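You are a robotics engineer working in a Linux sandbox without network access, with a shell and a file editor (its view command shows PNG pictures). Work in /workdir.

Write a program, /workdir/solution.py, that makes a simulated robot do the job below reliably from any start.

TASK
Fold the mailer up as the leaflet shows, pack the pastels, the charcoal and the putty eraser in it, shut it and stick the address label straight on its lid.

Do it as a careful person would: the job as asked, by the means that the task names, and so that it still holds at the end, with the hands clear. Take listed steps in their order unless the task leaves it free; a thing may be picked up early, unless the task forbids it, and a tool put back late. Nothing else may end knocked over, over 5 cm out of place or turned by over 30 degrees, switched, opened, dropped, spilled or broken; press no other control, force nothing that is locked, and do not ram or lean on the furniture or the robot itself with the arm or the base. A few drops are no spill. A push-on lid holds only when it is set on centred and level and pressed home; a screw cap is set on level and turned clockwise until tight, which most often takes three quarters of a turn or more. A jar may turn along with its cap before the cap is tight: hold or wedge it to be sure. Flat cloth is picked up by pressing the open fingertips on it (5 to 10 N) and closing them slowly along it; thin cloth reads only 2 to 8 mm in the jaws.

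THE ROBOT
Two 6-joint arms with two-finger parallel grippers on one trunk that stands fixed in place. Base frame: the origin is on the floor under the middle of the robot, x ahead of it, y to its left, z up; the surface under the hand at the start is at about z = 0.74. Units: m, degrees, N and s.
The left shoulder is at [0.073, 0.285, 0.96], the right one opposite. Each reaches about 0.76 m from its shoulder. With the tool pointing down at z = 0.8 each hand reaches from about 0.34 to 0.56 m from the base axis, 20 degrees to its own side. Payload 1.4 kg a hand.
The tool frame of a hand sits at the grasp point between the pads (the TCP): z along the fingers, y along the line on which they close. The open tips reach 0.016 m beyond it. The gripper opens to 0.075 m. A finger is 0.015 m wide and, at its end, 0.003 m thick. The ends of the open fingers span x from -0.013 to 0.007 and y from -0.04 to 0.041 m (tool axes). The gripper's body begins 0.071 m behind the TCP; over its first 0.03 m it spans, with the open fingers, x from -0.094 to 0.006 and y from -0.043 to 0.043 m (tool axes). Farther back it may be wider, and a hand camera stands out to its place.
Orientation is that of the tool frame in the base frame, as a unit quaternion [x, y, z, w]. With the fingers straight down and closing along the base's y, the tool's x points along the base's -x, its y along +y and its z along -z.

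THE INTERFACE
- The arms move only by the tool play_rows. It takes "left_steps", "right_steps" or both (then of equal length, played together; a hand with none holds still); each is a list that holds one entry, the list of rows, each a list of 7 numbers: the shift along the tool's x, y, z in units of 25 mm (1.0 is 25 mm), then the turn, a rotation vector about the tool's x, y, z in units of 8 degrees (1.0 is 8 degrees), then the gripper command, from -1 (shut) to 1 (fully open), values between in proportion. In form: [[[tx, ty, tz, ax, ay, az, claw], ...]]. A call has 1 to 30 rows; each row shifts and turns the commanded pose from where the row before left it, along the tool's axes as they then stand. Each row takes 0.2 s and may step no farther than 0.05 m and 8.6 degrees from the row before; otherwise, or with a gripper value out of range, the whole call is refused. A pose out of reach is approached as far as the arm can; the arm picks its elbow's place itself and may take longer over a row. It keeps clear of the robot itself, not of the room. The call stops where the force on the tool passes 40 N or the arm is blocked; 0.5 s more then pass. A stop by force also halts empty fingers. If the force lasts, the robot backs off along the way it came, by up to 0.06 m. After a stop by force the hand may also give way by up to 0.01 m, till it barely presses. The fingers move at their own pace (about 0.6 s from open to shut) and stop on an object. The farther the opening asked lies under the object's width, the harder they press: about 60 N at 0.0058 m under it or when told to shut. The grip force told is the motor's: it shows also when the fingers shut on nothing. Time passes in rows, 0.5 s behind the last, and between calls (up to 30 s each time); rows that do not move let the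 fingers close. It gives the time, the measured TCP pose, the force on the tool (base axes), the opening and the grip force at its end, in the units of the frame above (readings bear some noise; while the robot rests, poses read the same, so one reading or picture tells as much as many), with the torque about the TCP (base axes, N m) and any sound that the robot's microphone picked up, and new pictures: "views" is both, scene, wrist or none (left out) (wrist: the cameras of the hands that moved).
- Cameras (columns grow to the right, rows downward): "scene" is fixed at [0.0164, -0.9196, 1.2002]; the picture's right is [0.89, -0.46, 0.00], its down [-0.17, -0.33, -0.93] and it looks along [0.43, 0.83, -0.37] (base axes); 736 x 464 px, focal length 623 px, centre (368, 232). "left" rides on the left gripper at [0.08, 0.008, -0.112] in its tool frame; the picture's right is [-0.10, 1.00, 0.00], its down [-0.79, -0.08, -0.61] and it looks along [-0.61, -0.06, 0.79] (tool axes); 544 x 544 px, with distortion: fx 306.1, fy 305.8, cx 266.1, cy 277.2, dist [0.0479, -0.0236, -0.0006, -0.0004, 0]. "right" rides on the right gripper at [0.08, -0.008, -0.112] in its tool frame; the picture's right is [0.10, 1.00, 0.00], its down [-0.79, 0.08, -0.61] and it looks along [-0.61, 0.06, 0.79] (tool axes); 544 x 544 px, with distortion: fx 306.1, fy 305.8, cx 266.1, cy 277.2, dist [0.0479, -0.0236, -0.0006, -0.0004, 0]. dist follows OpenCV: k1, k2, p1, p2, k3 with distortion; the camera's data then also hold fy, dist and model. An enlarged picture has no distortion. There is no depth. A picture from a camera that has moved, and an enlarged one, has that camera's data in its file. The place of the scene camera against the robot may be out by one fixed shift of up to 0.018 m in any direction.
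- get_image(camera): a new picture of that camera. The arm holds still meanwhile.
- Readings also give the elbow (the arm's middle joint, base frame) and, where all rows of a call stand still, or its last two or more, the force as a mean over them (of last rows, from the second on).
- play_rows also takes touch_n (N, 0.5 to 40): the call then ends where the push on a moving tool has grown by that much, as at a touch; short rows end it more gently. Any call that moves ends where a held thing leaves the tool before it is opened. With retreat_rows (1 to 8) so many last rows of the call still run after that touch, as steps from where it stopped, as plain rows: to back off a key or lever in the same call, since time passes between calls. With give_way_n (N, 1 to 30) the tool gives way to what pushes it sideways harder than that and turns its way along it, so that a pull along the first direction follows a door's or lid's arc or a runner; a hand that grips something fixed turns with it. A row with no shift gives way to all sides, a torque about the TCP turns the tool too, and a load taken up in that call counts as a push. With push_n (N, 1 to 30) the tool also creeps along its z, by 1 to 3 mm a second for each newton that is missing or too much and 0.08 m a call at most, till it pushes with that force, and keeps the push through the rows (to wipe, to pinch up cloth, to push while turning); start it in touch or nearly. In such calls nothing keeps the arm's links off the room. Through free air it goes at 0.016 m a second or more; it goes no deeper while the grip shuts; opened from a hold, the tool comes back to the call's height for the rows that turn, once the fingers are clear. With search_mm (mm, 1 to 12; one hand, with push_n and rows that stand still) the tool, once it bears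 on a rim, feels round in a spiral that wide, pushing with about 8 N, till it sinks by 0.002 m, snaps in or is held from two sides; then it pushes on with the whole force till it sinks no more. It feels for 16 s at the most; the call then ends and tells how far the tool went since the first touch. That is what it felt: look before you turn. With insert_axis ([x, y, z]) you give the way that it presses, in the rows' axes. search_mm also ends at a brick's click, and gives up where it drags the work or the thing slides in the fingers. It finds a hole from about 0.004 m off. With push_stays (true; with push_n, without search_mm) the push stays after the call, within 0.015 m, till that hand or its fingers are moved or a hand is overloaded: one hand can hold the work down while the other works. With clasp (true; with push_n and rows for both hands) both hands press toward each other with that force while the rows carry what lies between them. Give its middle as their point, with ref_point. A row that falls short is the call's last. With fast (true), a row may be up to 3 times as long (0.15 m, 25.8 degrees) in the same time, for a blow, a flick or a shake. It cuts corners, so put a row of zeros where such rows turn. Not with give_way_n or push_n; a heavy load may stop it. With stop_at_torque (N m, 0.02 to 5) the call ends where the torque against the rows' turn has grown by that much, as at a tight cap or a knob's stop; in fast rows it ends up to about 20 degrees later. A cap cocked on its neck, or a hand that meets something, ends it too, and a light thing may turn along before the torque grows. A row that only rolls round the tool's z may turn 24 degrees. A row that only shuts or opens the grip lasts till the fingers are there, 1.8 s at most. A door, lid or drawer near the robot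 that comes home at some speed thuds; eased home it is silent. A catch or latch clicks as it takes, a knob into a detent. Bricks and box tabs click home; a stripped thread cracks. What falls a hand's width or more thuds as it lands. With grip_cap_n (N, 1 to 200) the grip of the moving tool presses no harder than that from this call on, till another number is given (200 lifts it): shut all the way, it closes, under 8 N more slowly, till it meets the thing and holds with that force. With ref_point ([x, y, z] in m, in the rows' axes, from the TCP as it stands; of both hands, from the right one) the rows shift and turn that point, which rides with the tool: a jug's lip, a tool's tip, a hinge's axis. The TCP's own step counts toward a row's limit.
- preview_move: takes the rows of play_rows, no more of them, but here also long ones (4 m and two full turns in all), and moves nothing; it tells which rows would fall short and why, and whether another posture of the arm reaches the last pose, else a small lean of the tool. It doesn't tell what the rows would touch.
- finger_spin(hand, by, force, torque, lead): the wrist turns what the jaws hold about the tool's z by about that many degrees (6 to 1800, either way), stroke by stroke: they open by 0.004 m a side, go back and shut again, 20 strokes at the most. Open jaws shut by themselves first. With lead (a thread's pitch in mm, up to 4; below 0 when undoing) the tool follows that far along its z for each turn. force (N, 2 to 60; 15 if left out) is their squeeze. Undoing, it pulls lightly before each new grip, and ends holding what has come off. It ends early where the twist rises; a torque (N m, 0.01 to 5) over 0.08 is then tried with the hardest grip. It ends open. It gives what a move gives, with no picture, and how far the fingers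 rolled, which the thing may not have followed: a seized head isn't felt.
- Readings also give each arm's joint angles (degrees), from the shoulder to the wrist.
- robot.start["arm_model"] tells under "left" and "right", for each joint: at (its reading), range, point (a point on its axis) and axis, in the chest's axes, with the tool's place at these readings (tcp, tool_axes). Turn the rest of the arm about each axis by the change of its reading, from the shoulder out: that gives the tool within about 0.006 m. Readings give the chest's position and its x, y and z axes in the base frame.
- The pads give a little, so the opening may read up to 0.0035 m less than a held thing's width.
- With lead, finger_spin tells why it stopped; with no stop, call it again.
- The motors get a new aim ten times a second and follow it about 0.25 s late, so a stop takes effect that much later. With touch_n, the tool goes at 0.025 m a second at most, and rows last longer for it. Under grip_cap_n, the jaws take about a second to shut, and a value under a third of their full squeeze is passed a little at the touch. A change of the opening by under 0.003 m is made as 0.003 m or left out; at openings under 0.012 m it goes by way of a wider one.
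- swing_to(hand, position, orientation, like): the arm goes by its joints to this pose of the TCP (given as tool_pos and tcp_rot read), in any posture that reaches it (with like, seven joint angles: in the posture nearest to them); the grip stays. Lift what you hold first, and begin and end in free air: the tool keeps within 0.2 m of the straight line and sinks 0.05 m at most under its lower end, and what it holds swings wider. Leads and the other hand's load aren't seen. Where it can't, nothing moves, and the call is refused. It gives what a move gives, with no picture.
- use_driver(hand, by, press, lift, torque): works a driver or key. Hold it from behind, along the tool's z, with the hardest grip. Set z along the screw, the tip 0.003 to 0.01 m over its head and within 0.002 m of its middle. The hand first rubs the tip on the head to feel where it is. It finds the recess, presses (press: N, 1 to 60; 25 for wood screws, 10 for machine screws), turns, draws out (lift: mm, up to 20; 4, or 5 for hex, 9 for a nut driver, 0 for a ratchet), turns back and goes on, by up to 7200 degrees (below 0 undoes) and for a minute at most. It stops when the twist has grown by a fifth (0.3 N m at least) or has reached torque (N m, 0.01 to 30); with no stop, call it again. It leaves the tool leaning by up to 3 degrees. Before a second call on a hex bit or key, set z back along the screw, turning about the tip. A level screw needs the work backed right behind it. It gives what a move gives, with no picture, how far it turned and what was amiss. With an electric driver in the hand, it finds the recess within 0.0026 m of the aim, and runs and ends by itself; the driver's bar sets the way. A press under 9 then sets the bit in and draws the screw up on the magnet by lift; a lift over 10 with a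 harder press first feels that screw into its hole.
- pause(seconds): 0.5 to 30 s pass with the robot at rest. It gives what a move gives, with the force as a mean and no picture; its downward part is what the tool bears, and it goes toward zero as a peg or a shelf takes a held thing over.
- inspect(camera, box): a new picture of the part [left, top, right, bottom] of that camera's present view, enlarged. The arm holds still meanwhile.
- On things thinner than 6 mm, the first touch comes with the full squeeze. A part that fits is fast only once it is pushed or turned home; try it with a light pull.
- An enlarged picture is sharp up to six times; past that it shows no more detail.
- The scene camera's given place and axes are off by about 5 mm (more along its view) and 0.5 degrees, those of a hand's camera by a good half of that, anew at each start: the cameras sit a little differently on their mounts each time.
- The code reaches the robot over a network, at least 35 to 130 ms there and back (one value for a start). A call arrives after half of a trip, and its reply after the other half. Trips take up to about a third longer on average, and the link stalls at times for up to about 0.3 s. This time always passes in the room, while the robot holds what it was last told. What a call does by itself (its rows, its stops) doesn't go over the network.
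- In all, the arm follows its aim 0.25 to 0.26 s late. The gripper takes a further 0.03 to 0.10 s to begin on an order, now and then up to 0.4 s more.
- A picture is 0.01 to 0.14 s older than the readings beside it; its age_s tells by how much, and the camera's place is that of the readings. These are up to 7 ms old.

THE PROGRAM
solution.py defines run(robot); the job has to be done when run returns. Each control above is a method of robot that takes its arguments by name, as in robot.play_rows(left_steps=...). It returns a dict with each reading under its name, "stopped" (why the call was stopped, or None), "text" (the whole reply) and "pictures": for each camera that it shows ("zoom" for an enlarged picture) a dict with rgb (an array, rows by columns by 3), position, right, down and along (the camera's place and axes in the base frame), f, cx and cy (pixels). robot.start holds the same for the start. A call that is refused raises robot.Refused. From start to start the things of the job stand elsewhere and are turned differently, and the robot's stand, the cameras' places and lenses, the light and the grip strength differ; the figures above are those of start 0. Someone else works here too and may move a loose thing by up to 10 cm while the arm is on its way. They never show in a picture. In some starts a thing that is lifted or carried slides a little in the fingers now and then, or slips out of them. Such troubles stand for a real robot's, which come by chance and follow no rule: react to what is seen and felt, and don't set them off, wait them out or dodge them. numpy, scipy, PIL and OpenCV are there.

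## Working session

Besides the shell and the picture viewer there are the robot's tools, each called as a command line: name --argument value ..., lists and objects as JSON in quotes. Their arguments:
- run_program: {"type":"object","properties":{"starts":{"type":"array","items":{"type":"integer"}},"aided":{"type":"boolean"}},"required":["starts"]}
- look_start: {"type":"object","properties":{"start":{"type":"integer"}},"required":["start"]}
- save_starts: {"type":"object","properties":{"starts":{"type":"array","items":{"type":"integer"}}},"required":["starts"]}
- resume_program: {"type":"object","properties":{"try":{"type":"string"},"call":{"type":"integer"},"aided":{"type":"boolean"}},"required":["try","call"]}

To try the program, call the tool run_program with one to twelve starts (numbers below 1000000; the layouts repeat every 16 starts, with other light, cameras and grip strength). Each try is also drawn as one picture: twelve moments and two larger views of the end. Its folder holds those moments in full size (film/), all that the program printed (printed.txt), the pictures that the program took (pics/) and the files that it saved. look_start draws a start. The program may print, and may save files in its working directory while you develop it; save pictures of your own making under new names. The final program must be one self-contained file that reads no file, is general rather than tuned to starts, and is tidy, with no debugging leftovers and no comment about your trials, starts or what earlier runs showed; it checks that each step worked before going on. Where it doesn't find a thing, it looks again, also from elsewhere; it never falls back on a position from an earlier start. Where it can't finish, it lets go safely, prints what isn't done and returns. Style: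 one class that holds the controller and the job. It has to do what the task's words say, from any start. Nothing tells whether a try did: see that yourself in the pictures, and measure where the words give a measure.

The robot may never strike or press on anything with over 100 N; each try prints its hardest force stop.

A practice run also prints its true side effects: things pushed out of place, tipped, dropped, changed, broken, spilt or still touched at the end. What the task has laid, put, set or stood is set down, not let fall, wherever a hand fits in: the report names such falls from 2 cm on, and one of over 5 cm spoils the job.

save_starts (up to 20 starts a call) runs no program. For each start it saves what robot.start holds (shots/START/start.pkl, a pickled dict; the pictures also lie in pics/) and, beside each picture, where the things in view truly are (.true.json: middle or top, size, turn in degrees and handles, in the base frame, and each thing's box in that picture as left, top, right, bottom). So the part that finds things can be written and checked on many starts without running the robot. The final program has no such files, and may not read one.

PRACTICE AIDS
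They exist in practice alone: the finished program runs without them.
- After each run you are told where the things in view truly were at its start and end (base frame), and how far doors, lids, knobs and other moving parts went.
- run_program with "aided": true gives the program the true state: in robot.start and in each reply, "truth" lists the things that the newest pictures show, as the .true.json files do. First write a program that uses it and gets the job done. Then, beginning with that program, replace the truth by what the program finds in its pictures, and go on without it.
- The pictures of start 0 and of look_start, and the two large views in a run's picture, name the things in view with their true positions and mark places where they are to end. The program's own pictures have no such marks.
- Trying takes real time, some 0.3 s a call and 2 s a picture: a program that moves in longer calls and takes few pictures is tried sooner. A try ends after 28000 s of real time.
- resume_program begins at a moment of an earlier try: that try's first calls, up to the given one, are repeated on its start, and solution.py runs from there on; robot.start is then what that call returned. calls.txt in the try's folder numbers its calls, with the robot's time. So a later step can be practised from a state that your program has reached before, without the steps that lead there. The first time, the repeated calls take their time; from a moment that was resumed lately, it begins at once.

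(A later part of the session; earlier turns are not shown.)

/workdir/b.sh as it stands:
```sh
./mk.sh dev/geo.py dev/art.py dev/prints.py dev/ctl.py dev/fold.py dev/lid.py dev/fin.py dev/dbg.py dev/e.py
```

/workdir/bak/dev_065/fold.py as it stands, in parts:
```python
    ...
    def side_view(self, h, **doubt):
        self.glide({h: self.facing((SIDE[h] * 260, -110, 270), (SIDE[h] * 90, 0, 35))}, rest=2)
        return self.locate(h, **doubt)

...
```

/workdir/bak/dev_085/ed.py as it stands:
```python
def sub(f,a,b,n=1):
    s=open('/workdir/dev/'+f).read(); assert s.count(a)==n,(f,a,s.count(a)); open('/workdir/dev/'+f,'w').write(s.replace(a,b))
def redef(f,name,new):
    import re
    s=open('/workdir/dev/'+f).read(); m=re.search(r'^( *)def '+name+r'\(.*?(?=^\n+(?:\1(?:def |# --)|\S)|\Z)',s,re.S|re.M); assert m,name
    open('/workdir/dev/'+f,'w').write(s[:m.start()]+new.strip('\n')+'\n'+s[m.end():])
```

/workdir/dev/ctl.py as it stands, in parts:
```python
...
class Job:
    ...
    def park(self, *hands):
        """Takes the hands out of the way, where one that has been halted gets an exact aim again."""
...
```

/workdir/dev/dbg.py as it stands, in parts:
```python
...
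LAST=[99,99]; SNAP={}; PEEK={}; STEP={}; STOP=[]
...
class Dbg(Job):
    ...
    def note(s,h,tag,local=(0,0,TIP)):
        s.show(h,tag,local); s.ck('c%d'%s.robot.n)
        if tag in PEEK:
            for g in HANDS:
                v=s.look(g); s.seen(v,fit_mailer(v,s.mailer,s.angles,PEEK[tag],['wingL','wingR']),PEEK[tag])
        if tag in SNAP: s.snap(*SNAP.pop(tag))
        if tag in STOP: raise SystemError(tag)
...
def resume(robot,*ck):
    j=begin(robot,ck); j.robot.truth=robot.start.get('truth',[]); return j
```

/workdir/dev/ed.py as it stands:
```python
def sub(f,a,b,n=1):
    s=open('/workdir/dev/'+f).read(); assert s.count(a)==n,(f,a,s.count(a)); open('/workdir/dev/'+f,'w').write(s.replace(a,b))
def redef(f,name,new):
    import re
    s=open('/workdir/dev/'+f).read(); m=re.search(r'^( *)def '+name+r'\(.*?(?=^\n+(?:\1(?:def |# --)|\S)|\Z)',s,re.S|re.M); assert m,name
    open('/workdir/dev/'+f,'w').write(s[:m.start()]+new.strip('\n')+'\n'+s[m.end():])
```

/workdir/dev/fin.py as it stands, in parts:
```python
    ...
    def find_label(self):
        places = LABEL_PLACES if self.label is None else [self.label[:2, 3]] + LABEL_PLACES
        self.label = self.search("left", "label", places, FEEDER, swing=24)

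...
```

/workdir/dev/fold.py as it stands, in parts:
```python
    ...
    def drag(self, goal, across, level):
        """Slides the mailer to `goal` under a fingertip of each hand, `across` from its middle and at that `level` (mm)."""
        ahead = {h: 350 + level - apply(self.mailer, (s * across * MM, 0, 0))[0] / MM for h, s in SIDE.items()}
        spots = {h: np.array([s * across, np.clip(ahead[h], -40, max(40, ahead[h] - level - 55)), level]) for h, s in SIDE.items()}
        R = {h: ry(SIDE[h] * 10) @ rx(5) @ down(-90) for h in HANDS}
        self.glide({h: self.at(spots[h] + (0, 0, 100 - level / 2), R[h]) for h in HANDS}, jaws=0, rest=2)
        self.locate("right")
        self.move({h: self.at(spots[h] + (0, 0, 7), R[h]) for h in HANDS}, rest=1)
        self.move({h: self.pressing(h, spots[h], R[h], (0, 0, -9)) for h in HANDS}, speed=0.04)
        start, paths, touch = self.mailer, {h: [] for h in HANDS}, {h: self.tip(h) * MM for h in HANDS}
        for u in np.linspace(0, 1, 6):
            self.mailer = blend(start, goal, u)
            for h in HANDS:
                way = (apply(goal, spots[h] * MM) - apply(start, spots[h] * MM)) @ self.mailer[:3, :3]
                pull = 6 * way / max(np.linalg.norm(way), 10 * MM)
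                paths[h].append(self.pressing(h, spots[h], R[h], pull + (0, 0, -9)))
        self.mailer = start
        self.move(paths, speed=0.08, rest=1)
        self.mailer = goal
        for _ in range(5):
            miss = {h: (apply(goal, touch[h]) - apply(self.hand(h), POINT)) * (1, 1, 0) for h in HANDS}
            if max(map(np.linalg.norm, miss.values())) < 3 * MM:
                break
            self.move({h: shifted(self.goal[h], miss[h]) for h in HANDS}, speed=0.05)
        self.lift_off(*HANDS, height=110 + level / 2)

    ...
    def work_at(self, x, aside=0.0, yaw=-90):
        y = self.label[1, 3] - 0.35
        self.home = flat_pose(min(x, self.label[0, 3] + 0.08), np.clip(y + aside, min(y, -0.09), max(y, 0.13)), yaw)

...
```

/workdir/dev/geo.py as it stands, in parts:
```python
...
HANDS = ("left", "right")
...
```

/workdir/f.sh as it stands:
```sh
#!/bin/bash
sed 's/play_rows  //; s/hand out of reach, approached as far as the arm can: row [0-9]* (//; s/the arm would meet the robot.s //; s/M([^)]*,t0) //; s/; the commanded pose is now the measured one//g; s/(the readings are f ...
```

```bash
cd /workdir; cat > /tmp/p.py <<'EOF'
exec(open('dev/ed.py').read())
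sub('fold.py',"""        start, paths, touch =""","""        [self.note(h, 'on') for h in HANDS]
        start, paths, touch =""")
sub('fold.py',"""        for _ in range(5):
            miss = {h""","""        for _ in range(5):
            [self.note(h, 'dragged') for h in HANDS]
            miss = {h""")
EOF
python3 /tmp/p.py; cat > dev/e.py <<'EOF'
def exp(robot):
    j=resume(robot,'085_start9','1'); LAST[:]=2,0
    j.find_label(); j.work_at(0.37)
    for k in range(2):
        j.drag(j.home,130,3); j.park('left'); j.side_view('right')
EOF
./b.sh
```

```text
built
```

resume_program --try "085_start9" --call 26 --aided true

```text
start 9: the program ran to its end; ended at 110 s after 30 calls; force stops 0; side effects: none; picture: runs/086_start9/film.png
truly, at the start (base frame, m): mailer middle [0.294, 0.007, 0.741], turned -96.0 degrees; pastels middle [0.463, -0.331, 0.757], turned -86.0 degrees; mailer inside top [0.298, 0.006, 0.743], turned -96.0 degrees; charcoal middle [0.388, -0.332, 0.756], turned -92.0 degrees; putty eraser middle [0.325, -0.344, 0.756], turned -81.0 degrees; label middle [0.348, 0.38, 0.815], turned -90.0 degrees; picking board middle [0.398, -0.332, 0.744], turned -89.0 degrees; mailer front wall middle [0.2, 0.016, 0.741], turned to -0.0 degrees (shut 90.0, open 0.0); mailer left outer wall middle [0.307, 0.14, 0.741], turned to -0.0 degrees (shut 90.0, open 0.0); mailer left front ear middle [0.213, 0.137, 0.741], turned to -0.0 degrees (shut 90.0, open 0.0); mailer left wall top middle [0.311, 0.179, 0.741], turned to 0.0 degrees (shut 90.0, open 0.0); mailer right inner wall middle [0.272, -0.203, 0.741], turned to 0.0 degrees (shut 90.0, open 0.0); mailer back wall middle [0.388, -0.003, 0.741], turned to -0.0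 degrees (shut 90.0, open 0.0); mailer left back ear middle [0.398, 0.118, 0.741], turned to 0.0 degrees (shut 90.0, open 0.0); mailer right wall top middle [0.276, -0.165, 0.741], turned to 0.0 degrees (shut 90.0, open 0.0); mailer left inner wall middle [0.315, 0.217, 0.741], turned to 0.0 degrees (shut 90.0, open 0.0)
truly, at the end (base frame, m): mailer middle [0.358, 0.033, 0.742], turned -99.0 degrees; pastels middle [0.463, -0.331, 0.757], turned -86.0 degrees; mailer inside top [0.362, 0.032, 0.743], turned -99.0 degrees; charcoal middle [0.388, -0.332, 0.756], turned -92.0 degrees; putty eraser middle [0.325, -0.344, 0.756], turned -81.0 degrees; label middle [0.348, 0.38, 0.815], turned -90.0 degrees; mailer right wall top middle [0.331, -0.138, 0.742], turned to 0.1 degrees (shut 90.0, open 0.0); mailer right outer wall middle [0.337, -0.1, 0.742], turned to 0.0 degrees (shut 90.0, open 0.0); mailer right inner wall middle [0.325, -0.176, 0.742], turned to 0.0 degrees (shut 90.0, open 0.0); label feeder middle [0.374, 0.38, 0.777], turned -90.0 degrees; mailer right back ear middle [0.431, -0.102, 0.741], turned to -0.0 degrees (shut 90.0, open 0.0); mailer right front ear middle [0.247, -0.073, 0.742], turned to 0.0 degrees (shut 90.0, open 0.0); mailer left inner wall middle [0.391, 0.241, 0.742], turned to 0.0 degrees (shut 90.0, open 0.0); mailer right lid wing middle [0.526, -0.108, 0.742], turned to 0.2 degrees (shut 90.0, open 0.0); mailer back wall middle [0.452, 0.018, 0.742], turned to -0.0 degrees (shut 90.0, open 0.0); mailer left wall top middle [0.385, 0.204, 0.742], turned to 0.2 degrees (shut 90.0, open 0.0)
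truly, parts that move: mailer front wall turns from 90 (shut) to 0 (open) degrees: -0 at the start, -0 to -0 on the way, 0 at the end; mailer left outer wall turns from 90 (shut) to 0 (open) degrees: -0 at the start, -0 to -0 on the way, -0 at the end; mailer left front ear turns from 90 (shut) to 0 (open) degrees: -0 at the start, -0 to -0 on the way, 0 at the end; mailer left wall top turns from 90 (shut) to 0 (open) degrees: 0 at the start, 0 to 0.2 on the way, 0.2 at the end; mailer right inner wall turns from 90 (shut) to 0 (open) degrees: 0 at the start, 0 to 0 on the way, 0 at the end; mailer back wall turns from 90 (shut) to 0 (open) degrees: -0 at the start, -0 to -0 on the way, -0 at the end; mailer left back ear turns from 90 (shut) to 0 (open) degrees: 0 at the start, 0 to 0 on the way, 0 at the end; mailer right wall top turns from 90 (shut) to 0 (open) degrees: 0 at the start, 0 to 0.1 on the way, 0.1 at the end
```

```bash
cd /workdir; cat runs/086*/log.txt | ./f.sh 110
```

```text
28 SIGHT label 0.87 341,380,-90 true 348,380,815,-90,0
30 SEE r 0.91/223 mv 0.4,0.7,0.1 err 2,-11,-0 
32 on l p -135.4,36.2,1.8 d -1,1,-3 F -1,-0,11 g0 
32 on r p 136.6,35.7,1.5 d 2,1,-3 F -1,-1,5 g0 
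33 dragged l p -136.6,48.7,2.0 d -5,12,-4 F -0,-6,7 g0 
33 dragged r p 129.7,53.1,1.5 d 1,8,-2 F 2,-6,4 g0 
34 dragged l p -135.8,47.1,1.8 d -5,1,-4 F 0,3,9 g0 
34 dragged r p 129.8,51.3,1.3 d 8,-8,-2 F -2,4,4 g0 
35 dragged l p -135.1,46.1,2.1 d -5,-9,-4 F 1,4,7 g0 
35 dragged r p 134.8,40.1,1.9 d 10,-12,-3 F -3,5,2 g0 
36 dragged l p -135.1,42.0,2.6 d -5,-15,-5 F 0,4,5 g0 
36 dragged r p 136.4,35.9,1.9 d 10,-12,-3 F -4,4,3 g0 
37 dragged l p -134.8,40.3,2.7 d -6,-19,-5 F 0,6,6 g0 
37 dragged r p 137.1,35.2,2.1 d 9,-12,-3 F -3,4,3 g0 
42 SEE r 0.95/386 mv 0.4,-32.5,-8.0 err 2,-13,-0 
44 SEE r 0.83/230 mv 0.8,2.4,-0.1 err 3,-11,-0 
46 on l p -135.2,-5.5,2.1 d -0,1,-4 F -1,-0,7 g0 
46 on r p 137.1,30.0,1.6 d 2,0,-4 F -1,-1,4 g0 
47 dragged l p -138.7,1.6,2.3 d 1,18,-3 F -1,-7,8 g0 
47 dragged r p 134.0,43.0,1.5 d 0,12,-3 F 1,-8,6 g0 
48 dragged l p -137.6,0.8,1.5 d 3,12,-2 F -2,1,10 g0 
48 dragged r p 133.7,43.6,0.9 d 4,-2,-2 F -2,3,5 g0 
49 dragged l p -136.9,0.0,2.1 d 5,7,-3 F -2,2,10 g0 
49 dragged r p 133.0,41.3,1.9 d 8,-13,-3 F -2,5,4 g0 
50 dragged l p -135.8,-0.5,2.2 d 5,2,-3 F -3,3,10 g0 
50 dragged r p 137.1,31.7,1.9 d 8,-15,-3 F -2,5,4 g0 
51 dragged l p -135.5,-0.7,2.5 d 5,-3,-3 F -3,3,11 g0 
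51 dragged r p 137.6,30.7,1.6 d 7,-15,-3 F -2,4,4 g0 
56 SEE r 0.94/393 mv -2.1,-24.7,-9.3 err 3,-12,-0 
```

```bash
cd /workdir; for s in 0 6 8 11 18; do echo "--- $s"; sed -n '/===== 16/,$p' runs/085_start$s/log.txt | grep -E 'SEE|SIGHT|slip|on lid|TROU' | ./f.sh 110 | head -9; done; echo; sed -n '/===== 16/,$p' runs/085_start10/log.txt | ./f.sh 200 | head -12; cat dev/prints.py
```

```text
--- 0
461 SEE r 0.91/177 mv 2.0,-0.1,0.1 err 1,-4,-1 
472 SEE r 0.80/385 mv -5.1,11.5,4.2 err 1,-2,-1 
474 SEE r 0.75/279 mv 1.5,-2.2,0.0 err 2,-4,-1 
475 SIGHT label -0.10 463,49,-133 true 348,330,815,-90,0
477 SIGHT label 0.91 348,329,-91 true 348,330,815,-90,0
485 slip [-3.816  3.203] 1.6193410501328667
552 SEE r 0.49/292 mv -5.2,-1.6,0.3 err -3,-4,-1 
553 SIGHT label 0.59 399,36,-97 true 403,36,812,-97,2
553 TROUBLE the label isn't seen on the lid ['press_label:1802', 'require:688']
--- 6
465 SEE r 0.91/182 mv 5.0,1.4,0.5 err 1,-2,1 topR=86(90) innerR=93(89)
477 SEE r 0.71/267 mv -9.6,2.8,-1.0 err -3,-2,1 topR=86(90) innerR=93(89)
479 SEE r 0.66/267 mv -3.9,-3.8,-0.4 err -7,-6,1 topR=86(90) innerR=93(89)
480 SIGHT label -0.17 385,93,-98 true 348,430,815,-90,0
482 SIGHT label 0.92 342,432,-90 true 348,430,815,-90,0
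490 slip [-3.564  1.943] 1.5269122425534254
557 SEE r 0.48/283 mv 2.7,-2.0,0.0 err -4,-7,1 topR=86(90) innerR=93(89)
558 SIGHT label 0.74 387,47,-103 true 394,43,812,-104,2
558 on lid [ 5.009 -1.009] 0.4999999999999997
--- 8
466 SEE r 0.91/178 mv 3.0,3.2,0.5 err 2,13,0 topR=86(90) innerR=93(89)
478 SEE r 0.67/322 mv -4.0,6.4,1.0 err -2,11,0 fearR=90(-67) topR=86(90) innerR=93(89)
480 SEE r 0.81/279 mv 1.1,-0.6,-0.0 err -1,10,-0 fearR=90(-67) topR=86(90) innerR=93(89)
481 SIGHT label -0.09 460,45,-136 true 398,430,815,-90,0
483 SIGHT label 0.88 413,427,-90 true 398,430,815,-90,0
492 slip [-6.224  6.766] 3.170452018449751
559 SEE r 0.55/277 mv 2.4,0.0,0.2 err 2,10,0 topR=86(90) innerR=93(89)
560 SIGHT label 0.72 393,33,-101 true 384,35,812,-101,2
560 on lid [ 7.    -2.009] -0.5000000000000023
--- 11
486 SEE r 0.89/193 mv -0.2,-1.7,-0.2 err 3,-0,-1 topR=86(89)
498 SEE r 0.74/326 mv -3.8,8.6,0.1 err 3,4,-1 topR=86(89)
500 SEE r 0.73/287 mv 2.9,-1.3,0.1 err 6,3,-1 topR=86(89)
501 SIGHT label -0.11 461,42,-137 true 398,380,815,-90,0
503 SIGHT label 0.94 405,374,-91 true 398,380,815,-90,0
512 slip [-2.831  9.29 ] 4.129798087237439
579 SEE r 0.53/286 mv -4.1,-2.2,-0.1 err 3,2,-1 topR=86(89)
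580 SIGHT label 0.64 398,32,-101 true 397,38,812,-101,2
580 TROUBLE the label isn't seen on the lid ['press_label:1802', 'require:688']
--- 18
467 SEE r 0.90/187 mv 1.9,-0.9,-0.2 err 6,6,-1 
479 SEE r 0.82/354 mv -0.4,12.1,2.3 err 6,11,-2 
481 SEE r 0.67/283 mv -5.2,-3.0,-0.1 err 0,8,-2 
482 SIGHT label -0.19 391,84,-96 true 348,280,815,-90,0
484 SIGHT label 0.92 362,274,-91 true 348,280,815,-90,0
491 slip [-6.423  7.171] 2.5294238117570615
558 SEE r 0.59/280 mv 4.7,0.7,0.5 err 6,10,-0 
559 SIGHT label 0.57 401,34,-99 true 394,41,812,-99,2
559 TROUBLE the label isn't seen on the lid ['press_label:1802', 'require:688']

===== 16 lay the label on the lid call 529 t 1262.8 03:51:44
531 SEE r 0.90/187 mv 2.2,-0.0,0.1 err 0,-3,-0 
543 SEE r 0.68/252 mv -8.5,0.5,-2.3 err 0,-1,-0 
545 SEE r 0.72/276 mv 1.5,-2.8,-0.1 err 1,-4,-0 
546 SIGHT label -0.09 453,48,-139 true 298,330,815,-90,0
548 SIGHT label 0.91 294,330,-91 true 298,330,815,-90,0
   # 549 left row 12: body; short by 0.006 m and 7.0 degrees)
549 TROUBLE an arm fell short of its aim ['stick_label:1786', 'take_label:1744', 'glide:844', 'move:806', 'after_halt:824', 'require:688']
557 SEE r 0.77/317 mv -1.4,2.7,0.2 err 0,-1,-0 
559 SEE r 0.72/280 mv 1.5,-2.6,-0.2 err 2,-4,-0 
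560 SIGHT label -0.09 453,47,-139 true 298,330,815,-90,0
562 SIGHT label 0.91 294,330,-90 true 298,330,815,-90,0


# ---------------------------------------------------------------- the goods and the label in a picture

def painted(size, *patches):
    """A thing's size and its top's print at one pixel a millimetre; a patch is its x and y bounds and its colour."""
    xs, ys = (np.arange(*patches[0][i:i + 2]) + 0.5 for i in (0, 2))
    image = np.zeros((len(ys), len(xs), 3), "f4")
    for left, right, near, far, colour in patches:
        image[np.ix_((ys > near) & (ys < far), (xs > left) & (xs < right))] = colour
    return SimpleNamespace(size=np.array(size, float), corner=np.array(patches[0][0:3:2]),
                           image=np.log(cv2.GaussianBlur(image, (0, 0), 2.8, sigmaY=1.8) + 12))


PASTEL_TINTS = [(190, 182, 158), (190, 165, 48), (188, 125, 134), (185, 90, 37), (142, 37, 34), (72, 43, 32)]
PRINTS = {
    "pastels": painted((100, 52, 18), (-46, 46, -24, 24, (188, 185, 177)), (-24, 24, 16, 22, 125), (-39, 39, -21, -15, 115),
                       *[(14 * i - 41, 14 * i - 29, -11, 10, tint) for i, tint in enumerate(PASTEL_TINTS)]),
    "charcoal": painted((125, 32, 16), (-57, 57, -12, 12, (36, 36, 40)), (-50, 50, 1, 8, 105), (-24, 24, -11, -6, (76, 72, 64))),
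    "putty eraser": painted((46, 34, 16), (-20, 20, -15, 15, (165, 90, 42)), (-13, 13, 2, 8, (180, 135, 108)),
                            (-18, 18, -8, -2, (180, 135, 108))),
    "label": painted((76, 114, 0), (-44, 44, -52, 62, 50), (-44, 44, -52, -26, 120), (-38, 38, -57, 57, 190),
                     (-26, 26, -44, -22, 110), (-31, 31, -11, -5, (175, 125, 125)), (-31, 29, 6, 35, 165), (-32, 14, 42, 49, 140)),
}


def likeness(seen, stencil):
    """How well (up to 1) the stencil fits at each place, whatever shade or glare spreads over it."""
    rows, columns = stencil.shape[:2]
    v, u = np.mgrid[-1:1:rows * 1j, -1:1:columns * 1j].reshape(2, -1)
    slopes = np.linalg.qr(np.c_[u ** 0, u, v, u * u])[0].T[1:].reshape(-1, rows, columns).astype("f4")
    pattern = stencil - stencil.mean((0, 1)) - sum(k * (k * stencil.mean(2)).sum() for k in slopes)[..., None]
    overlap = cv2.matchTemplate(np.ascontiguousarray(seen[..., :3]), pattern, cv2.TM_CCORR)
    mean, square = (cv2.blur(im, (columns, rows), anchor=(0, 0))[:len(overlap), :len(overlap[0])] for im in (seen, seen ** 2))
    energy = (square - mean ** 2)[..., :3].sum(2) * rows * columns
    energy -= 3 * sum(cv2.matchTemplate(seen[..., :3].mean(2), k, cv2.TM_CCORR) ** 2 for k in slopes)
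    tint = mean[..., :3] - stencil.mean((0, 1))
    unlike = 0.6 * np.ptp(tint, axis=2) + 0.3 * np.maximum(np.abs(tint[..., 1]) - 0.3, 0) + (mean[..., 3] < 0.8)
    return 2 * overlap / (energy + (pattern ** 2).sum()) - unlike


def find_print(view, name, near, reach=200, swing=180):
    """Where a thing's printed top lies in the plane of the pose `near`, and how well (up to 1) the picture shows it."""
    top, soft = PRINTS[name], np.dstack([cv2.GaussianBlur(view.colour, (0, 0), 0.9), view.valid])
    for cell, reach, turns in ((2, reach, np.arange(-swing, swing, 6)), (1, 5, np.arange(-5, 5.1, 0.5))):
        stencil, found = cv2.resize(top.image, None, fx=1 / cell, fy=1 / cell, interpolation=cv2.INTER_AREA), []
        gx, gy = np.meshgrid(*(np.arange(-reach, reach + n * cell, cell) + cell / 2 + c
                               for n, c in zip(stencil.shape[1::-1], top.corner)))
        grid = np.stack([gx, gy, 0 * gx], -1).reshape(-1, 3) * MM
        for angle in turns:
            T = near @ pose(R=rz(angle))
            seen = sample(soft, project(view, apply(inv(view.T) @ T, grid)).reshape(*gx.shape, 2))
            seen = cv2.GaussianBlur(seen, (0, 0), 2.5 / cell, sigmaY=1.3 / cell)
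            seen[..., :3] = np.log(seen[..., :3] + 12) * seen[..., 3:] + stencil.mean((0, 1)) * (1 - seen[..., 3:])
            _, best, _, at = cv2.minMaxLoc(likeness(seen, stencil))
            found.append((best, T @ pose(np.r_[np.multiply(at, cell) - reach, 0] * MM)))
        best, near = max(found, key=lambda item: item[0])
    return near, best


def fit_label(view, hanging):
    """How the label has shifted and turned in its own plane from the pose `hanging` (at the pinch), if its rim shows."""
    p, n = outline(np.array([(-38, 10), (38, 10), (38, 94), (-38, 94)]) * MM, 3 * MM)
    p, n = (np.c_[k, np.zeros(len(k))][n[:, 1] > -0.5] for k in (p, n))
    T0, x, spread = inv(view.T) @ hanging, np.zeros(6), np.array([5 * MM, 5 * MM, 1.5 * MM, 0.04, 0.02, 0.12])
    for reach in (22, 14, 8, 4, 2):
        pixels, normals = edge_pixels(view, T0 @ twist(x), (p, np.cross((0, 0, 1), n), n))
        offset, strength = find_steps(view.chroma, pixels, normals, reach, 1)
        goal = pixels + offset[:, None] * normals
        use = (strength > 5) & (sample(view.teal, goal + 3 * normals) > 0.2) & (sample(view.teal, goal - 3 * normals) < 0.15)
        if use.sum() < 25:
            return None
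        x, _, r = solve(lambda x: ((project(view, apply(T0 @ twist(x), p[use])) - goal[use]) * normals[use]).sum(1),
                        x, np.zeros(6), spread, reach * 0.5)
    return flat_pose(x[0], x[1], np.degrees(x[5]), 0) if (np.abs(r) < 1.5).sum() > 25 else None
```

```bash
cd /workdir; echo "--- 1"; sed -n '/===== 5/,$p' runs/085_start1/log.txt | tail -32 | ./f.sh 170 | head -24; echo "--- 4";  sed -n '/===== 5/,$p' runs/085_start4/log.txt | ./f.sh 170 | head -24
```

```text
--- 1
166 SEE l 0.88/324 mv 0.1,-7.9,0.3 err -1,-5,1 back=107 lid=-43 fearR=87(79) bearR=0(-10) bearL=-9
169 SEE l 0.86/334 mv -0.2,-9.4,-0.2 err -0,-4,0 back=98 lid=-35 fearR=90(79) bearR=0(-10) bearL=-9
169 TROUBLE the right hand can't reach [0.472 0.028 0.848] ['side:1466', 'back_ear:1382', 'fold_ear:1284', 'true_up:1372', 'move:795', 'plan:830', 'require:688']
172 SEE l 0.87/312 mv 0.3,-0.7,-0.2 err 0,-5,0 back=98 lid=-35 fearR=92(79) bearR=0(-10) outerL=-1 innerL=2
174 SEE l 0.88/314 mv 0.2,-0.0,-0.0 err 1,-5,0 back=98 lid=-35 fearR=93(79) bearR=0(-10)
175 rehomed r p 76.4,74.8,114.7 d 9,8,-17 F 3,-7,7 g2 back=107 lid=-45
177 SEE l 0.85/293 mv -2.3,9.0,-0.3 err -0,-7,1 back=107 lid=-45 fearR=94(79) bearR=0(-10)
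179 SEE l 0.87/307 mv -0.3,1.8,0.1 err -1,-5,1 back=107 lid=-45 fearR=94(79) bearR=0(-10) bearL=-9
182 SEE l 0.86/336 mv 0.9,-12.8,-0.5 err -0,-3,0 back=95 lid=-31 fearR=94(79) bearR=0(-10) bearL=-9
182 TROUBLE the right hand can't reach [0.476 0.031 0.848] ['side:1466', 'back_ear:1382', 'fold_ear:1284', 'true_up:1372', 'move:795', 'plan:830', 'require:688']
185 SEE l 0.88/308 mv 0.9,-0.9,-0.1 err 0,-5,0 back=95 lid=-32 fearR=95(79) bearR=0(-10) outerL=-1 innerL=1
187 SEE l 0.89/308 mv 0.3,0.2,0.0 err 1,-5,0 back=95 lid=-32 fearR=95(79) bearR=0(-10)
188 rehomed r p 75.9,79.1,115.5 d 10,8,-18 F 3,-6,8 g2 back=104 lid=-42
190 SEE l 0.87/278 mv -2.6,10.6,-0.2 err 0,-7,1 back=105 lid=-43 fearR=95(79) bearR=0(-10)
191 rehomed r p 78.4,67.1,114.4 d 10,7,-17 F 3,-7,6 g2 back=110 lid=-47
193 SEE l 0.89/286 mv -0.5,6.7,0.2 err -1,-6,0 back=110 lid=-47 fearR=95(79) bearR=0(-10)
194 rehomed r p 79.0,57.7,111.8 d 10,3,-14 F 2,-6,6 g2 back=116 lid=-52
196 SEE l 0.84/270 mv -1.0,3.9,0.0 err 0,-6,0 back=117 lid=-52 fearR=95(79) bearR=0(-10) bearL=-2
199 SEE l 0.88/315 mv 0.0,-3.4,0.4 err -1,-4,0 back=111 lid=-48 fearR=96(79) bearR=0(-10) bearL=-9
202 SEE l 0.88/326 mv 1.6,-10.2,-0.4 err -0,-5,1 back=102 lid=-39 fearR=96(79) bearR=0(-10) bearL=-9
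202 TROUBLE the right hand can't reach [0.471 0.031 0.848] ['side:1466', 'back_ear:1382', 'fold_ear:1284', 'true_up:1372', 'move:795', 'plan:830', 'require:688']
208 SEE l 0.86/308 mv 2.6,-9.5,-4.0 err 1,-6,1 back=81 lid=-25 outerL=-0 innerL=1
212 pinched r p 75.8,70.1,124.9 d 0,1,1 F -1,6,-0 g2 M(0.388,0.132,0.743,-94.0,t1) back=96 front=74 lid=-16 tuck=-1
215 SEE l 0.89/287 mv -5.9,12.3,1.2 err 1,-6,1 back=107 lid=-40 fearR=96(79) bearR=0(-10)
--- 4
===== 5 fold up the back wall call 141 t 327.7 03:27:50
143 clamped r p 45.7,-52.3,45.4 d 26,-21,-15 F 1,0,16 g3 front=86
147 SEE l 0.85/123 mv -2.6,15.1,0.7 err 5,-10,-0 
150 down l p -107.3,128.7,-5.0 d 11,8,-16 F 2,1,26 g73 
152 pinned l p -107.5,57.7,-2.6 d 11,7,-18 F -0,-3,26 g68 
153 lifted l p -107.5,55.0,-3.8 d 10,-5,-14 F 2,4,26 g68 back=7
154 pried l p -106.8,52.5,-4.7 d -0,-49,-26 F -1,2,24 g66 back=38 bearL=2
155 held l p -106.8,82.1,15.1 d -1,-47,-33 F -0,1,24 g64 
160 SEE l 0.74/244 mv -0.8,-2.3,0.2 err 5,-11,-1 back=10
163 behind l p -117.0,130.0,6.6 d 1,1,-4 F 0,-1,2 g0 back=12 bearL=1 lid=-2
164 hooked l p -116.4,60.2,59.2 d -15,-55,-61 F -0,4,17 g0 back=88 bearL=8 fearL=85 front=88
167 alone l p -119.3,61.0,60.9 d -12,-56,-63 F -3,3,16 g0 M(0.382,0.085,0.746,-87.0,t3) back=87 bearL=10 outerL=3
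170 pinched r p 74.6,38.6,127.2 d 1,3,-2 F 1,-3,1 g0 M(0.386,0.084,0.746,-83.0,t3) back=84 bearL=6 lid=-1 wingR=-1
170 TROUBLE the fingers have missed the lid panel ['back_wall:1317', 'pinch:1180', 'require:688']
179 SEE r no fit
179 SEE r no fit
179 SEE r no fit
179 SEE r no fit
179 SEE r no fit
179 TROUBLE the mailer isn't seen where it was ['side_view:915', 'locate:911']
182 SEE l 0.08/276 mv -62.5,2.6,40.5 err -63,-32,-52 front=87(75) back=14(29) lid=-2(0) fearL=86(78) wingL=0(11)
182 SEE l no fit
182 SEE l no fit
182 SEE l 0.12/282 mv -121.1,-94.0,2.0 err -157,31,-90 front=85(75) back=12(29) lid=3(0) fearL=86(78) wingL=0(11)
```

```bash
cd /workdir; echo "--- 1"; grep -B7 -A3 '62 N' runs/085_start1/log.txt | head -11| ./f.sh 170; sed -n '/===== 5/,/^166 /p' runs/085_start1/log.txt | tail -14 | ./f.sh 150; echo "--- 4"; grep -B3 -A1 '40 N' runs/085_start4/log.txt | ./f.sh 260 | head -6 | cut -c1-110,190-; for s in 0 1 4 5 6 8 10 11 15 18; do echo -n "$s "; grep -E ' alone ' runs/085_start$s/log.txt | ./f.sh 110;  done; for s in 3 7 13 14; do echo -n "$s "; grep -E ' alone ' runs/079_start$s/log.txt | ./f.sh 110;  done
```

```text
--- 1
===== 2 fold up the front wall call 43 t 89.2 03:23:06
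47 SEE l 0.91/179 mv 1.2,2.1,-0.1 err 2,-5,1 
52 down l p -42.4,-139.3,-5.2 d -14,-35,-1 F -1,-1,22 g75 
54 pinned l p -43.3,-66.8,-6.1 d -17,-37,-12 F -2,-5,38 g70 
55 lifted l p -43.7,-66.3,-4.8 d -14,-25,-8 F -0,-2,25 g70 front=7
56 pried l p -44.0,-59.7,-2.3 d -8,23,-21 F 2,1,25 g69 front=38
57 held l p -37.3,-85.5,20.9 d -9,20,-25 F 2,3,24 g69 
   # 58 play_rows stopped in row 2 (left hand): the force on the tool passed its limit at 62 N  stopped in row 2 (left hand): the force on the tool passed its limit at 62
58 TROUBLE stopped in row 2 (left hand): the force on the tool passed its limit at 62 N  ['front_wall:1270', 'withdraw:1133', 'move:806', 'after_halt:819', 'require:688']
66 SEE r 0.89/412 mv -0.2,-0.1,-0.0 err 1,-6,1 front=17
69 hold r p 50.0,18.6,-3.9 d 32,-16,-27 F 4,-3,27 g0 front=18
137 SEE l 0.73/236 mv -1.0,-1.9,0.3 err 0,-5,1 back=10
142 behind l p -117.1,131.2,4.7 d 1,-0,-2 F 1,-1,1 g0 back=11 lid=-2
143 hooked l p -114.7,49.0,55.2 d -7,-54,-56 F -1,-1,19 g0 back=100 bearL=9
146 alone l p -114.8,50.2,57.2 d -7,-56,-58 F -2,-3,18 g0 front=74
149 pinched r p 76.5,39.9,127.3 d -1,2,-2 F 3,-3,0 g2 M(0.391,0.135,0.742,-89.0,t1) wingR=1
153 has it r p 77.8,27.6,119.4 d 18,-27,-26 F 1,-0,16 g2 back=107 lid=-11
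155 bent r p 78.6,-19.4,91.1 d 25,-29,-31 F 1,0,11 g2 back=146 bearR=-22 lid=-41
156 propped r p 77.5,65.4,117.2 d 14,1,-20 F 1,-6,9 g2 back=103 bearR=-10 lid=-38
===== 6 roll in one side call 156 t 405.9 03:30:44
158 SEE l 0.80/283 mv -1.9,0.6,-1.2 err 0,-6,0 back=103 lid=-37 bearR=0(-10)
159 rehomed r p 77.3,67.5,113.3 d 12,5,-16 F 3,-6,7 g2 back=113 lid=-48
161 SEE l 0.68/303 mv 0.2,10.3,-0.2 err -1,-8,0 back=112 lid=-48 bearR=0(-10)
163 SEE l 0.87/294 mv -0.5,3.1,0.7 err -2,-5,1 back=113 lid=-48 fearR=84(79) bearR=0(-10) bearL=-9
166 SEE l 0.88/324 mv 0.1,-7.9,0.3 err -1,-5,1 back=107 lid=-43 fearR=87(79) bearR=0(-10) bearL=-9
--- 4
77 down l p -44.8,-138.2,-5.6 d -17,-33,-3 F -1,-0,26 g74 
79 pinned l p -45.5,-64.2,-5.4 d -20,-35,-13 F -1,0,32 g71 
80 lifted l p -46.0,-63.6,-4.6 d -17,-24,-8 F 0,-1,24 g71 front=7
   # 81 play_rows stopped in row 8 (left hand): the force on the tool passed its limit at 40 N  stopped in row
81 TROUBLE stopped in row 8 (left hand): the force on the tool passed its limit at 40 N  ['front_wall:1269', 're:688']
89 SEE r 0.90/413 mv -2.8,1.7,-0.4 err 5,-12,-0 front=15
0 152 alone r p 114.4,54.6,61.6 d 21,-53,-63 F 1,2,17 g0 M(0.383,-0.021,0.745,-91.0,t2) bearR=11 outerR=2
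1 146 alone l p -114.8,50.2,57.2 d -7,-56,-58 F -2,-3,18 g0 front=74
4 167 alone l p -119.3,61.0,60.9 d -12,-56,-63 F -3,3,16 g0 M(0.382,0.085,0.746,-87.0,t3) back=87 bearL=10 outer
5 212 alone l p -113.6,49.9,57.9 d -21,-46,-57 F -2,-1,17 g0 
6 156 alone l p -116.3,52.0,59.7 d -12,-56,-62 F -1,0,17 g0 M(0.388,0.086,0.743,-89.0,t1) back=97 bearL=8 front=
8 133 alone l p -116.5,51.3,57.2 d -11,-50,-56 F -2,-2,16 g0 M(0.364,0.086,0.743,-89.0,t1) back=99 bearL=7 outer
10 209 alone l p -114.9,52.8,58.2 d -23,-45,-56 F -3,-1,17 g0 M(0.369,-0.014,0.743,-87.0,t1) front=88 outerL=1
11 139 alone l p -115.6,51.3,58.1 d -18,-49,-59 F -2,-1,17 g0 back=101 front=82
15 151 alone l p -113.6,52.7,58.7 d -22,-51,-59 F -2,0,20 g0 M(0.372,0.033,0.743,-89.0,t1) outerL=1
18 152 alone r p 116.6,52.2,62.5 d 13,-54,-63 F 1,3,16 g0 M(0.372,-0.077,0.746,-91.0,t3) bearR=17 outerR=3
3 162 alone l p -116.7,52.4,60.8 d -11,-55,-61 F -1,1,17 g0 M(0.374,0.089,0.743,-89.0,t1) bearL=8 front=89 outer
7 157 alone r p 115.7,53.6,61.5 d 19,-52,-63 F -1,0,17 g0 M(0.38,-0.026,0.744,-90.0,t1) back=94 bearR=12 outerR=
13 172 alone l p -118.4,57.1,58.9 d -16,-51,-58 F -3,2,18 g0 M(0.366,0.031,0.743,-88.0,t1) outerL=1
14 161 alone l p -117.9,58.9,59.6 d -11,-56,-61 F -1,3,17 g0 M(0.368,0.089,0.746,-88.0,t3) back=90 bearL=9 outerL
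```

```bash
cd /workdir; echo "--- 5"; sed -n '/ propped /,$p' runs/085_start5/log.txt | ./f.sh 165 | head -27; for s in 0 6 8 10 11 15 18; do echo -n "$s "; grep -E -A2 ' propped ' runs/085_start$s/log.txt | grep -v ===== | ./f.sh 75 | tr '\n' ' '; grep -c rehomed runs/085_start$s/log.txt;  done
```

```text
--- 5
222 propped r p 79.9,63.3,117.6 d 13,2,-16 F 1,-5,7 g2 back=97 bearR=-12 lid=-33 wingR=1
===== 6 roll in one side call 222 t 524.2 03:34:08
224 SEE l 0.76/259 mv 1.9,-10.8,-1.0 err 5,-1,-1 back=97 lid=-33 bearR=0(-12)
226 SEE l 0.87/269 mv -0.1,-0.8,-0.0 err 5,-2,-1 back=97 lid=-34 bearR=0(-12) bearL=-12
229 SEE l 0.59/304 mv 2.7,-0.6,3.6 err 8,5,2 back=92 lid=-27 bearR=0(-12) fearL=78(82) bearL=-11
232 SEE l 0.54/278 mv 1.3,-2.7,0.7 err 10,7,3 back=89 lid=-24 bearR=0(-12) fearL=76(82) bearL=-12
234 behind l p -137.8,96.8,46.0 d 4,1,-7 F -10,-0,8 g0 back=79 bearL=-32 lid=-17 wingR=3
235 miss -7 l p -72.2,40.3,48.6 d -2,-0,-3 F -2,-2,2 g0 M(0.335,0.02,0.744,-86.0,t3) back=70 bearL=-12 lid=-6 wingR=4
236 bent l p -72.0,40.0,48.2 d -1,-1,-3 F -2,-3,2 g0 M(0.335,0.021,0.746,-86.0,t4) bearL=-11 lid=-4 wingR=3
238 let go l p -136.2,19.6,88.9 d -2,-8,-3 F 1,3,-1 g0 M(0.335,0.022,0.746,-86.0,t5) 
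241 SEE l 0.50/292 mv -6.4,-25.1,0.4 err 9,9,3 back=70 lid=-5 fearR=78(81) bearR=0(-11) bearL=-14
244 SEE l 0.86/402 mv -7.1,0.5,-5.9 err 4,6,-1 back=68 lid=-3 fearR=78(81) bearR=0(-10) fearL=88(82) bearL=-10
247 SEE l 0.92/323 mv 0.4,5.6,-0.2 err 4,0,-1 back=76 lid=-13 fearR=78(81) bearR=0(-10) bearL=-11
250 SEE l 0.93/358 mv 0.1,21.8,-0.1 err 4,-0,-1 back=92 lid=-31 fearR=78(81) bearR=0(-10) bearL=-10
251 TROUBLE an ear isn't folded in ['side:1466', 'back_ear:1382', 'fold_ear:1289', 'require:688']
254 SEE l 0.86/301 mv 0.5,-10.2,0.1 err 5,-1,-1 back=86 lid=-25 fearR=78(81) bearR=0(-10) outerL=-0 innerL=2
256 SEE l 0.92/310 mv -0.5,-0.1,0.2 err 4,-1,-1 back=86 lid=-25 fearR=78(81) bearR=0(-10)
256 TROUBLE the right hand can't reach [ 0.49  -0.068  0.852] ['side:1463', 'prop:1361', 'move:795', 'plan:830', 'require:688']
259 SEE l 0.93/315 mv 0.3,-0.3,-0.1 err 4,-1,-1 back=86 lid=-25 fearR=78(81) bearR=0(-10) outerL=0 innerL=1
261 SEE l 0.92/313 mv -0.4,0.1,0.1 err 4,-1,-1 back=86 lid=-25 fearR=78(81) bearR=0(-10)
261 TROUBLE the right hand can't reach [ 0.49  -0.068  0.852] ['side:1463', 'prop:1361', 'move:795', 'plan:830', 'require:688']
267 SEE l 0.92/310 mv -1.1,-2.3,0.1 err 5,-1,-1 back=83 lid=-18 outerL=0 innerL=1
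271 pinched r p 77.8,67.9,123.4 d -2,3,2 F -0,5,-1 g2 M(0.325,0.028,0.742,-89.0,t1) back=87 bearR=-10 lid=-9 tuck=1 wingR=0
274 SEE l 0.89/311 mv -1.8,0.4,-0.6 err 5,-1,-1 back=95 lid=-28 fearR=78(81) bearR=0(-10)
   # 275 play_rows stopped in row 11 (right hand): the arm was blocked the right forearm leant on something, up to 10 N | stopped in row 11 (right hand): the arm was
275 TROUBLE stopped in row 11 (right hand): the arm was blocked ['side:1463', 'prop:1361', 'move:806', 'after_halt:819', 'require:688']
EXC SystemError('troubles') ['exp:2003', 'run:1881', 'attempt:1848', 'tried:1843', 'troubled:1924']
0 162 propped l p -79.1,68.4,117.9 d -14,-1,-17 F 1,-5,5 g2 back=90 bearL=-7  164 SEE r 0.75/274 mv 6.6,-11.2,-0.0 err 1,-3,-0 back=89 lid=-23 fearL=79(8 0
6 166 propped r p 80.3,64.4,115.4 d 12,1,-16 F 1,-7,8 g2 back=93 bearR=-11 li 168 SEE l 0.65/288 mv 0.1,-9.7,1.4 err 1,-3,2 back=92 lid=-27(-29) bearR=0( 0
8 143 propped r p 76.8,65.0,117.8 d 15,2,-18 F 1,-6,6 g2 back=98 bearR=-9 lid 145 SEE l 0.63/293 mv -4.4,-7.4,0.3 err 3,13,0 back=97 lid=-32 fearR=107(-2 1
10 219 propped r p 79.5,64.4,116.9 d 13,1,-14 F -1,-5,5 g2 back=92 bearR=-11 l 221 SEE l 0.77/293 mv -2.0,-10.3,-0.3 err -0,-1,0 back=91 lid=-26 bearR=0(- 2
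11 149 propped r p 78.0,62.9,119.2 d 15,3,-18 F 1,-6,7 g2 back=99 bearR=-11 li 151 SEE l 0.68/300 mv -1.2,-6.8,0.5 err 7,3,1 back=99 lid=-34 bearR=0(-11) 0
15 161 propped r p 80.1,63.7,117.7 d 13,2,-16 F -1,-5,8 g2 back=98 bearR=-13 l 163 SEE l 0.75/265 mv -1.8,-8.7,-0.8 err 1,-10,-0 back=98 lid=-34 bearR=0(- 2
18 162 propped l p -79.8,71.5,114.2 d -12,-3,-14 F 0,-6,6 g2 back=85 bearL=-1  164 SEE r 0.90/262 mv 8.8,-10.0,-0.2 err 7,6,-1 back=85 lid=-19 2
```

```bash
cd /workdir; cat dev/art.py; echo "--- 8"; sed -n '/===== 2/,/===== 4/p' runs/085_start8/log.txt | ./f.sh 165 | tail -18; cat dev/vt.py
```

```text
# ---------------------------------------------------------------- the folded mailer in a picture

def build_rim():
    """Points on every panel's outline: their panel, place, outward direction, and whether the edge is a cut one."""
    rows = []
    for i, (name, panel) in enumerate(PANELS.items()):
        for shape in [panel.shape] + (SLOTS if name == "base" else []):
            p, n = outline(shape, 4 * MM)
            joined = np.any([inside(other.shape, p + 0.4 * MM * n) for other in PANELS.values() if other is not panel], 0)
            rows.append(np.c_[np.full(len(p), i), p, n, ~joined])
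    rows = np.vstack(rows)
    zero = np.zeros(len(rows))
    return SimpleNamespace(panel=rows[:, 0].astype(int), points=np.c_[rows[:, 1:3], zero + CARD / 2],
                           outward=np.c_[rows[:, 3:5], zero], cut=rows[:, 5] > 0)


RIM = build_rim()


def rim_edges(T, angles):
    """The outline of each panel's face that is turned to the camera; T is the mailer's pose in the camera's frame."""
    poses = T @ np.array(list(panel_poses(angles).values()))
    R, t = poses[RIM.panel, :3, :3], poses[RIM.panel, :3, 3]
    points, outward = np.einsum("nij,nj->ni", R, RIM.points) + t, np.einsum("nij,nj->ni", R, RIM.outward)
    face = -R[:, :, 2] * np.sign((R[:, :, 2] * points).sum(1))[:, None]
    tangents = np.cross(face, outward)
    round_edge = unit(np.cross(tangents, points))
    round_edge *= np.sign((round_edge * outward).sum(1))[:, None]
    return points + CARD / 2 * np.where(RIM.cut[:, None], face, round_edge), tangents, outward, face, poses


def card_depth(poses, view, pixels):
    """How far along the view each pixel's ray meets a panel other than its own."""
    rays = np.c_[(pixels - view.K[:2, 2]) / view.K[[0, 1], [0, 1]], np.ones(len(pixels))]
    depth = np.full(len(pixels), np.inf)
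    for i, (panel, P) in enumerate(zip(PANELS.values(), poses)):
        eye, way = inv(P)[:3, 3], rays @ P[:3, :3]
        t = (CARD / 2 - eye[2]) / (way[:, 2] + 1e-12)
        spots = eye[:2] + t[:, None] * way[:, :2]
        near = np.flatnonzero((t > 0) & (t < depth) & (RIM.panel != i)
                              & (spots > panel.shape.min(0)).all(1) & (spots < panel.shape.max(0)).all(1))
        near = near[inside(panel.shape, spots[near])]
        depth[near] = t[near]
    return depth


def shown_rim(view, T, angles):
    """The rim's pixels and normals, and where on it the card's colour should be seen to end."""
    points, tangents, outward, face, poses = rim_edges(T, angles)
    pixels, normals = edge_pixels(view, np.eye(4), (points, tangents, outward))
    within, beyond = (card_depth(poses, view, pixels + d * normals) for d in (-2, 4))
    cut_width = ((project(view, points - CARD * face) - pixels) * normals).sum(1) * RIM.cut
    broad = ((pixels - project(view, points - 25 * MM * outward)) * normals).sum(1) > 4
    clear = np.minimum(within, beyond) > points[:, 2] - CARD
    framed = (sample(view.valid, pixels - 3 * normals) > 0.99) & (sample(view.valid, pixels + 3 * normals) > 0.99)
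    return pixels, normals, clear & broad & framed & (points[:, 2] > 0.03) & (np.isinf(beyond) | (cut_width > 1.3))


def agreement(view, T, angles, edges=True):
    """How well the picture shows the mailer in this place and shape."""
    stencil = np.zeros(view.votes.shape, "u1")
    for panel, P in zip(PANELS.values(), panel_poses(angles).values()):
        corners = apply(T @ P, np.c_[panel.shape, np.full(len(panel.shape), CARD / 2)])
        corners[:, 2] = np.maximum(corners[:, 2], 0.02)
        cv2.fillPoly(stencil, [np.round(project(view, corners) * 8 - 4).astype("i4")], 1, shift=4)
    score = 4 * view.votes[stencil > 0].sum()
    if edges:
        pixels, normals, shown = shown_rim(view, T, angles)
        teal = [sample(view.teal, pixels[shown] + d * normals[shown]) for d in (-4, 0, 1.5, 3)]
        score += 40 * (np.clip((teal[0] - np.min(teal[1:], 0)) / 0.2, 0, 1) * (teal[0] > 0.2) - 0.4).sum()
    return score


def fit_mailer(view, mailer, angles, doubt, loose):
    """The mailer's place and crease angles, and for each panel how many points of its rim fit and should show.

    `doubt` gives the range to search for each crease that may stand anywhere; the `loose` ones are about known."""
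    view.votes = cv2.resize((np.clip((view.teal - 0.22) * 12, -1, 1) * view.valid).astype("f4"), None, fx=0.5, fy=0.5,
                            interpolation=cv2.INTER_AREA)
    names = list(doubt) + [name for name in loose if name not in doubt]
    camera = inv(view.T)

    def state(x):
        return (twist(x[3:9]) @ camera @ mailer @ flat_pose(*x[:3], 0), {**angles, **dict(zip(names, x[9:]))})

    x = np.r_[np.zeros(9), [angles.get(name, 0.0) for name in names]]
    for step in (32, 16, 8, 4, 2):
        for i, name in enumerate(doubt, 9) if step in (32, 4) else ():
            trials = [np.r_[x[:i], angle, x[i + 1:]] for angle in np.arange(*doubt[name], 3.0)]
            x = max([x] + trials, key=lambda x: agreement(view, *state(x), edges=step < 8))
        sizes = np.r_[MM, MM, 0.3, np.zeros(6), np.full(len(doubt), 0.5), np.zeros(len(names) - len(doubt))]
        moves = [sign * step * d for d in np.diag(sizes)[sizes > 0] for sign in (1, -1)]
        best = agreement(view, *state(x), edges=False)
        for _ in range(6 if step > 2 else 0):
            scores = [agreement(view, *state(x + d), edges=False) for d in moves]
            if max(scores) < best + 60 * step:
                break
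            x, best = x + moves[int(np.argmax(scores))], max(scores)
    prior = x.copy()
    spread = np.r_[0.01, 0.01, 4, [MM] * 3, [0.005] * 3, np.full(len(names), 4.0)]
    for reach in (10, 7, 5, 3, 2, 2):
        pixels, normals, shown = shown_rim(view, *state(x))
        offset, strength = find_steps(view.chroma, pixels, normals, reach, -1)
        goal = pixels + (offset[:, None] + 0.3) * normals
        card = sample(view.teal, goal - 3 * normals)
        use = shown & (strength > 4) & (card > 0.2) & (sample(view.teal, goal + 1.5 * normals) < 0.75 * card)
        if use.sum() < 25:
            return None
        x, H, r = solve(lambda x: ((project(view, rim_edges(*state(x))[0][use]) - goal[use]) * normals[use]).sum(1),
                        x, prior, spread, max(reach * 0.4, 0.8), rounds=2)
    good = np.bincount(RIM.panel[use][np.abs(r) < 1.3], minlength=len(PANELS))
    return SimpleNamespace(mailer=mailer @ flat_pose(*x[:3], 0), angles=state(x)[1], T=state(x)[0],
                           sigma=np.sqrt(np.diag(np.linalg.inv(H))), share=good.sum() / shown.sum(),
                           good=dict(zip(PANELS, good)),
                           shown=dict(zip(PANELS, np.bincount(RIM.panel[shown], minlength=len(PANELS)))))
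--- 8
===== 2 fold up the front wall call 42 t 86.9 03:23:04
46 SEE l 0.91/183 mv 2.1,2.4,-0.3 err 6,14,-1 
50 down l p -45.3,-135.0,-6.2 d -10,-25,-3 F -3,-6,34 g73 
52 pinned l p -45.2,-62.3,-4.3 d -12,-26,-9 F -2,-1,24 g70 
53 lifted l p -43.8,-59.6,-1.3 d -11,-16,-7 F -1,-4,24 g69 front=7
   # 54 play_rows stopped in row 8 (left hand): the force on the tool passed its limit at 50 N  stopped in row 8 (left hand): the force on the tool passed its limit 
54 TROUBLE stopped in row 8 (left hand): the force on the tool passed its limit at 50 N  ['front_wall:1269', 'pry:1082', 'turning:1937', 'turning:1127', 'move:806', 
62 SEE r 0.92/403 mv -1.1,0.9,-0.2 err 4,13,-0 front=14
65 hold r p 49.6,19.8,-2.6 d 28,-18,-24 F 5,-1,26 g0 front=15
67 SEE l 0.88/130 mv -0.3,-0.2,-0.1 err 4,12,-0 front=14
71 folded l p -24.9,4.8,36.1 d -13,-16,-14 F 1,-1,9 g0 fearL=-45 fearR=-45 front=151
72 let go l p -30.5,-57.7,97.9 d -1,-3,-1 F 0,3,-2 g0 fearL=-24 fearR=-24 front=90
77 SEE r 0.89/429 mv -0.1,0.2,0.0 err 4,12,-0 front=90
===== 3 fold in one front ear call 77 t 175.9 03:24:26
81 pinched l p -45.7,-60.2,49.5 d 1,0,-2 F -0,1,4 g3 front=88
83 clamped l p -46.3,-74.2,45.6 d -11,3,-8 F -4,-1,26 g3 front=90
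85 SEE r 0.78/370 mv -0.6,-15.7,1.5 err 4,12,-0 fearR=106(-24)
===== 4 fold in the other front ear call 85 t 190.9 03:24:46
"offline: python3 dev/vt.py [-d] runs/036*/view_*.pkl ; refits saved views"
exec(open('/workdir/dev/sim.py').read())
import sys,time
def load(f):
    d=pickle.load(open(f,'rb')); v=SimpleNamespace(**{k:(x.astype('f4') if k in('colour','chroma','teal','grey') else x) for k,x in d['view'].items()}); return d,v
def overlay(v,T,ang,size=544):
    im=np.clip(v.colour*1.2,0,255).astype('u1').copy(); im[v.valid==0]=im[v.valid==0]//2+(60,0,0)
    px,n,sh=shown_rim(v,T,ang)
    for p,s in zip(px,sh):
        if np.abs(p).max()<2000: cv2.circle(im,(int(p[0]*4),int(p[1]*4)),4 if s else 2,(255,255,0) if s else (255,0,255),-1,cv2.LINE_AA,2)
    return cv2.resize(im,(size,size),interpolation=cv2.INTER_AREA)
if __name__=='__main__':
    ims=[]
    for f in [a for a in sys.argv[1:] if a[0]!='-']:
        d,v=load(f); t=time.time(); fit=fit_mailer(v,d['mailer'],d['angles'],d['doubt'],[n for n,a in d['angles'].items() if abs(a)>3])
        if not fit: print(f,'none'); ims.append(overlay(v,inv(v.T)@d['mailer'],d['angles'])); continue
        m=d['tm']; e=inv(flat_pose(m['centre'][0],m['centre'][1],m['yaw']))@fit.mailer if m else np.eye(4); tr=d['true']
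        print(f[5:8],f[-7:-4],'%.2f/%d miss %.2f'%(fit.share,sum(fit.shown.values()),getattr(fit,'miss',0)),np.round([*e[:2,3]*1000,yaw_of(e)]),' '.join(f"{k}={a:.0f}"+(f"({tr[k]:.0f})" if k in tr and abs(tr[k]-a)>2 else '')+(f"[{fit.good[k]}/{fit.shown[k]}]" if k in d['doubt'] else '') for k,a in fit.angles.items() if k in d['doubt'] or abs(tr.get(k,a)-a)>3),'%.1fs'%(time.time()-t))
        ims.append(overlay(v,fit.T,fit.angles,544 if len(sys.argv)<5 else 400))
    if '-d' in sys.argv: save(np.hstack(ims))
```

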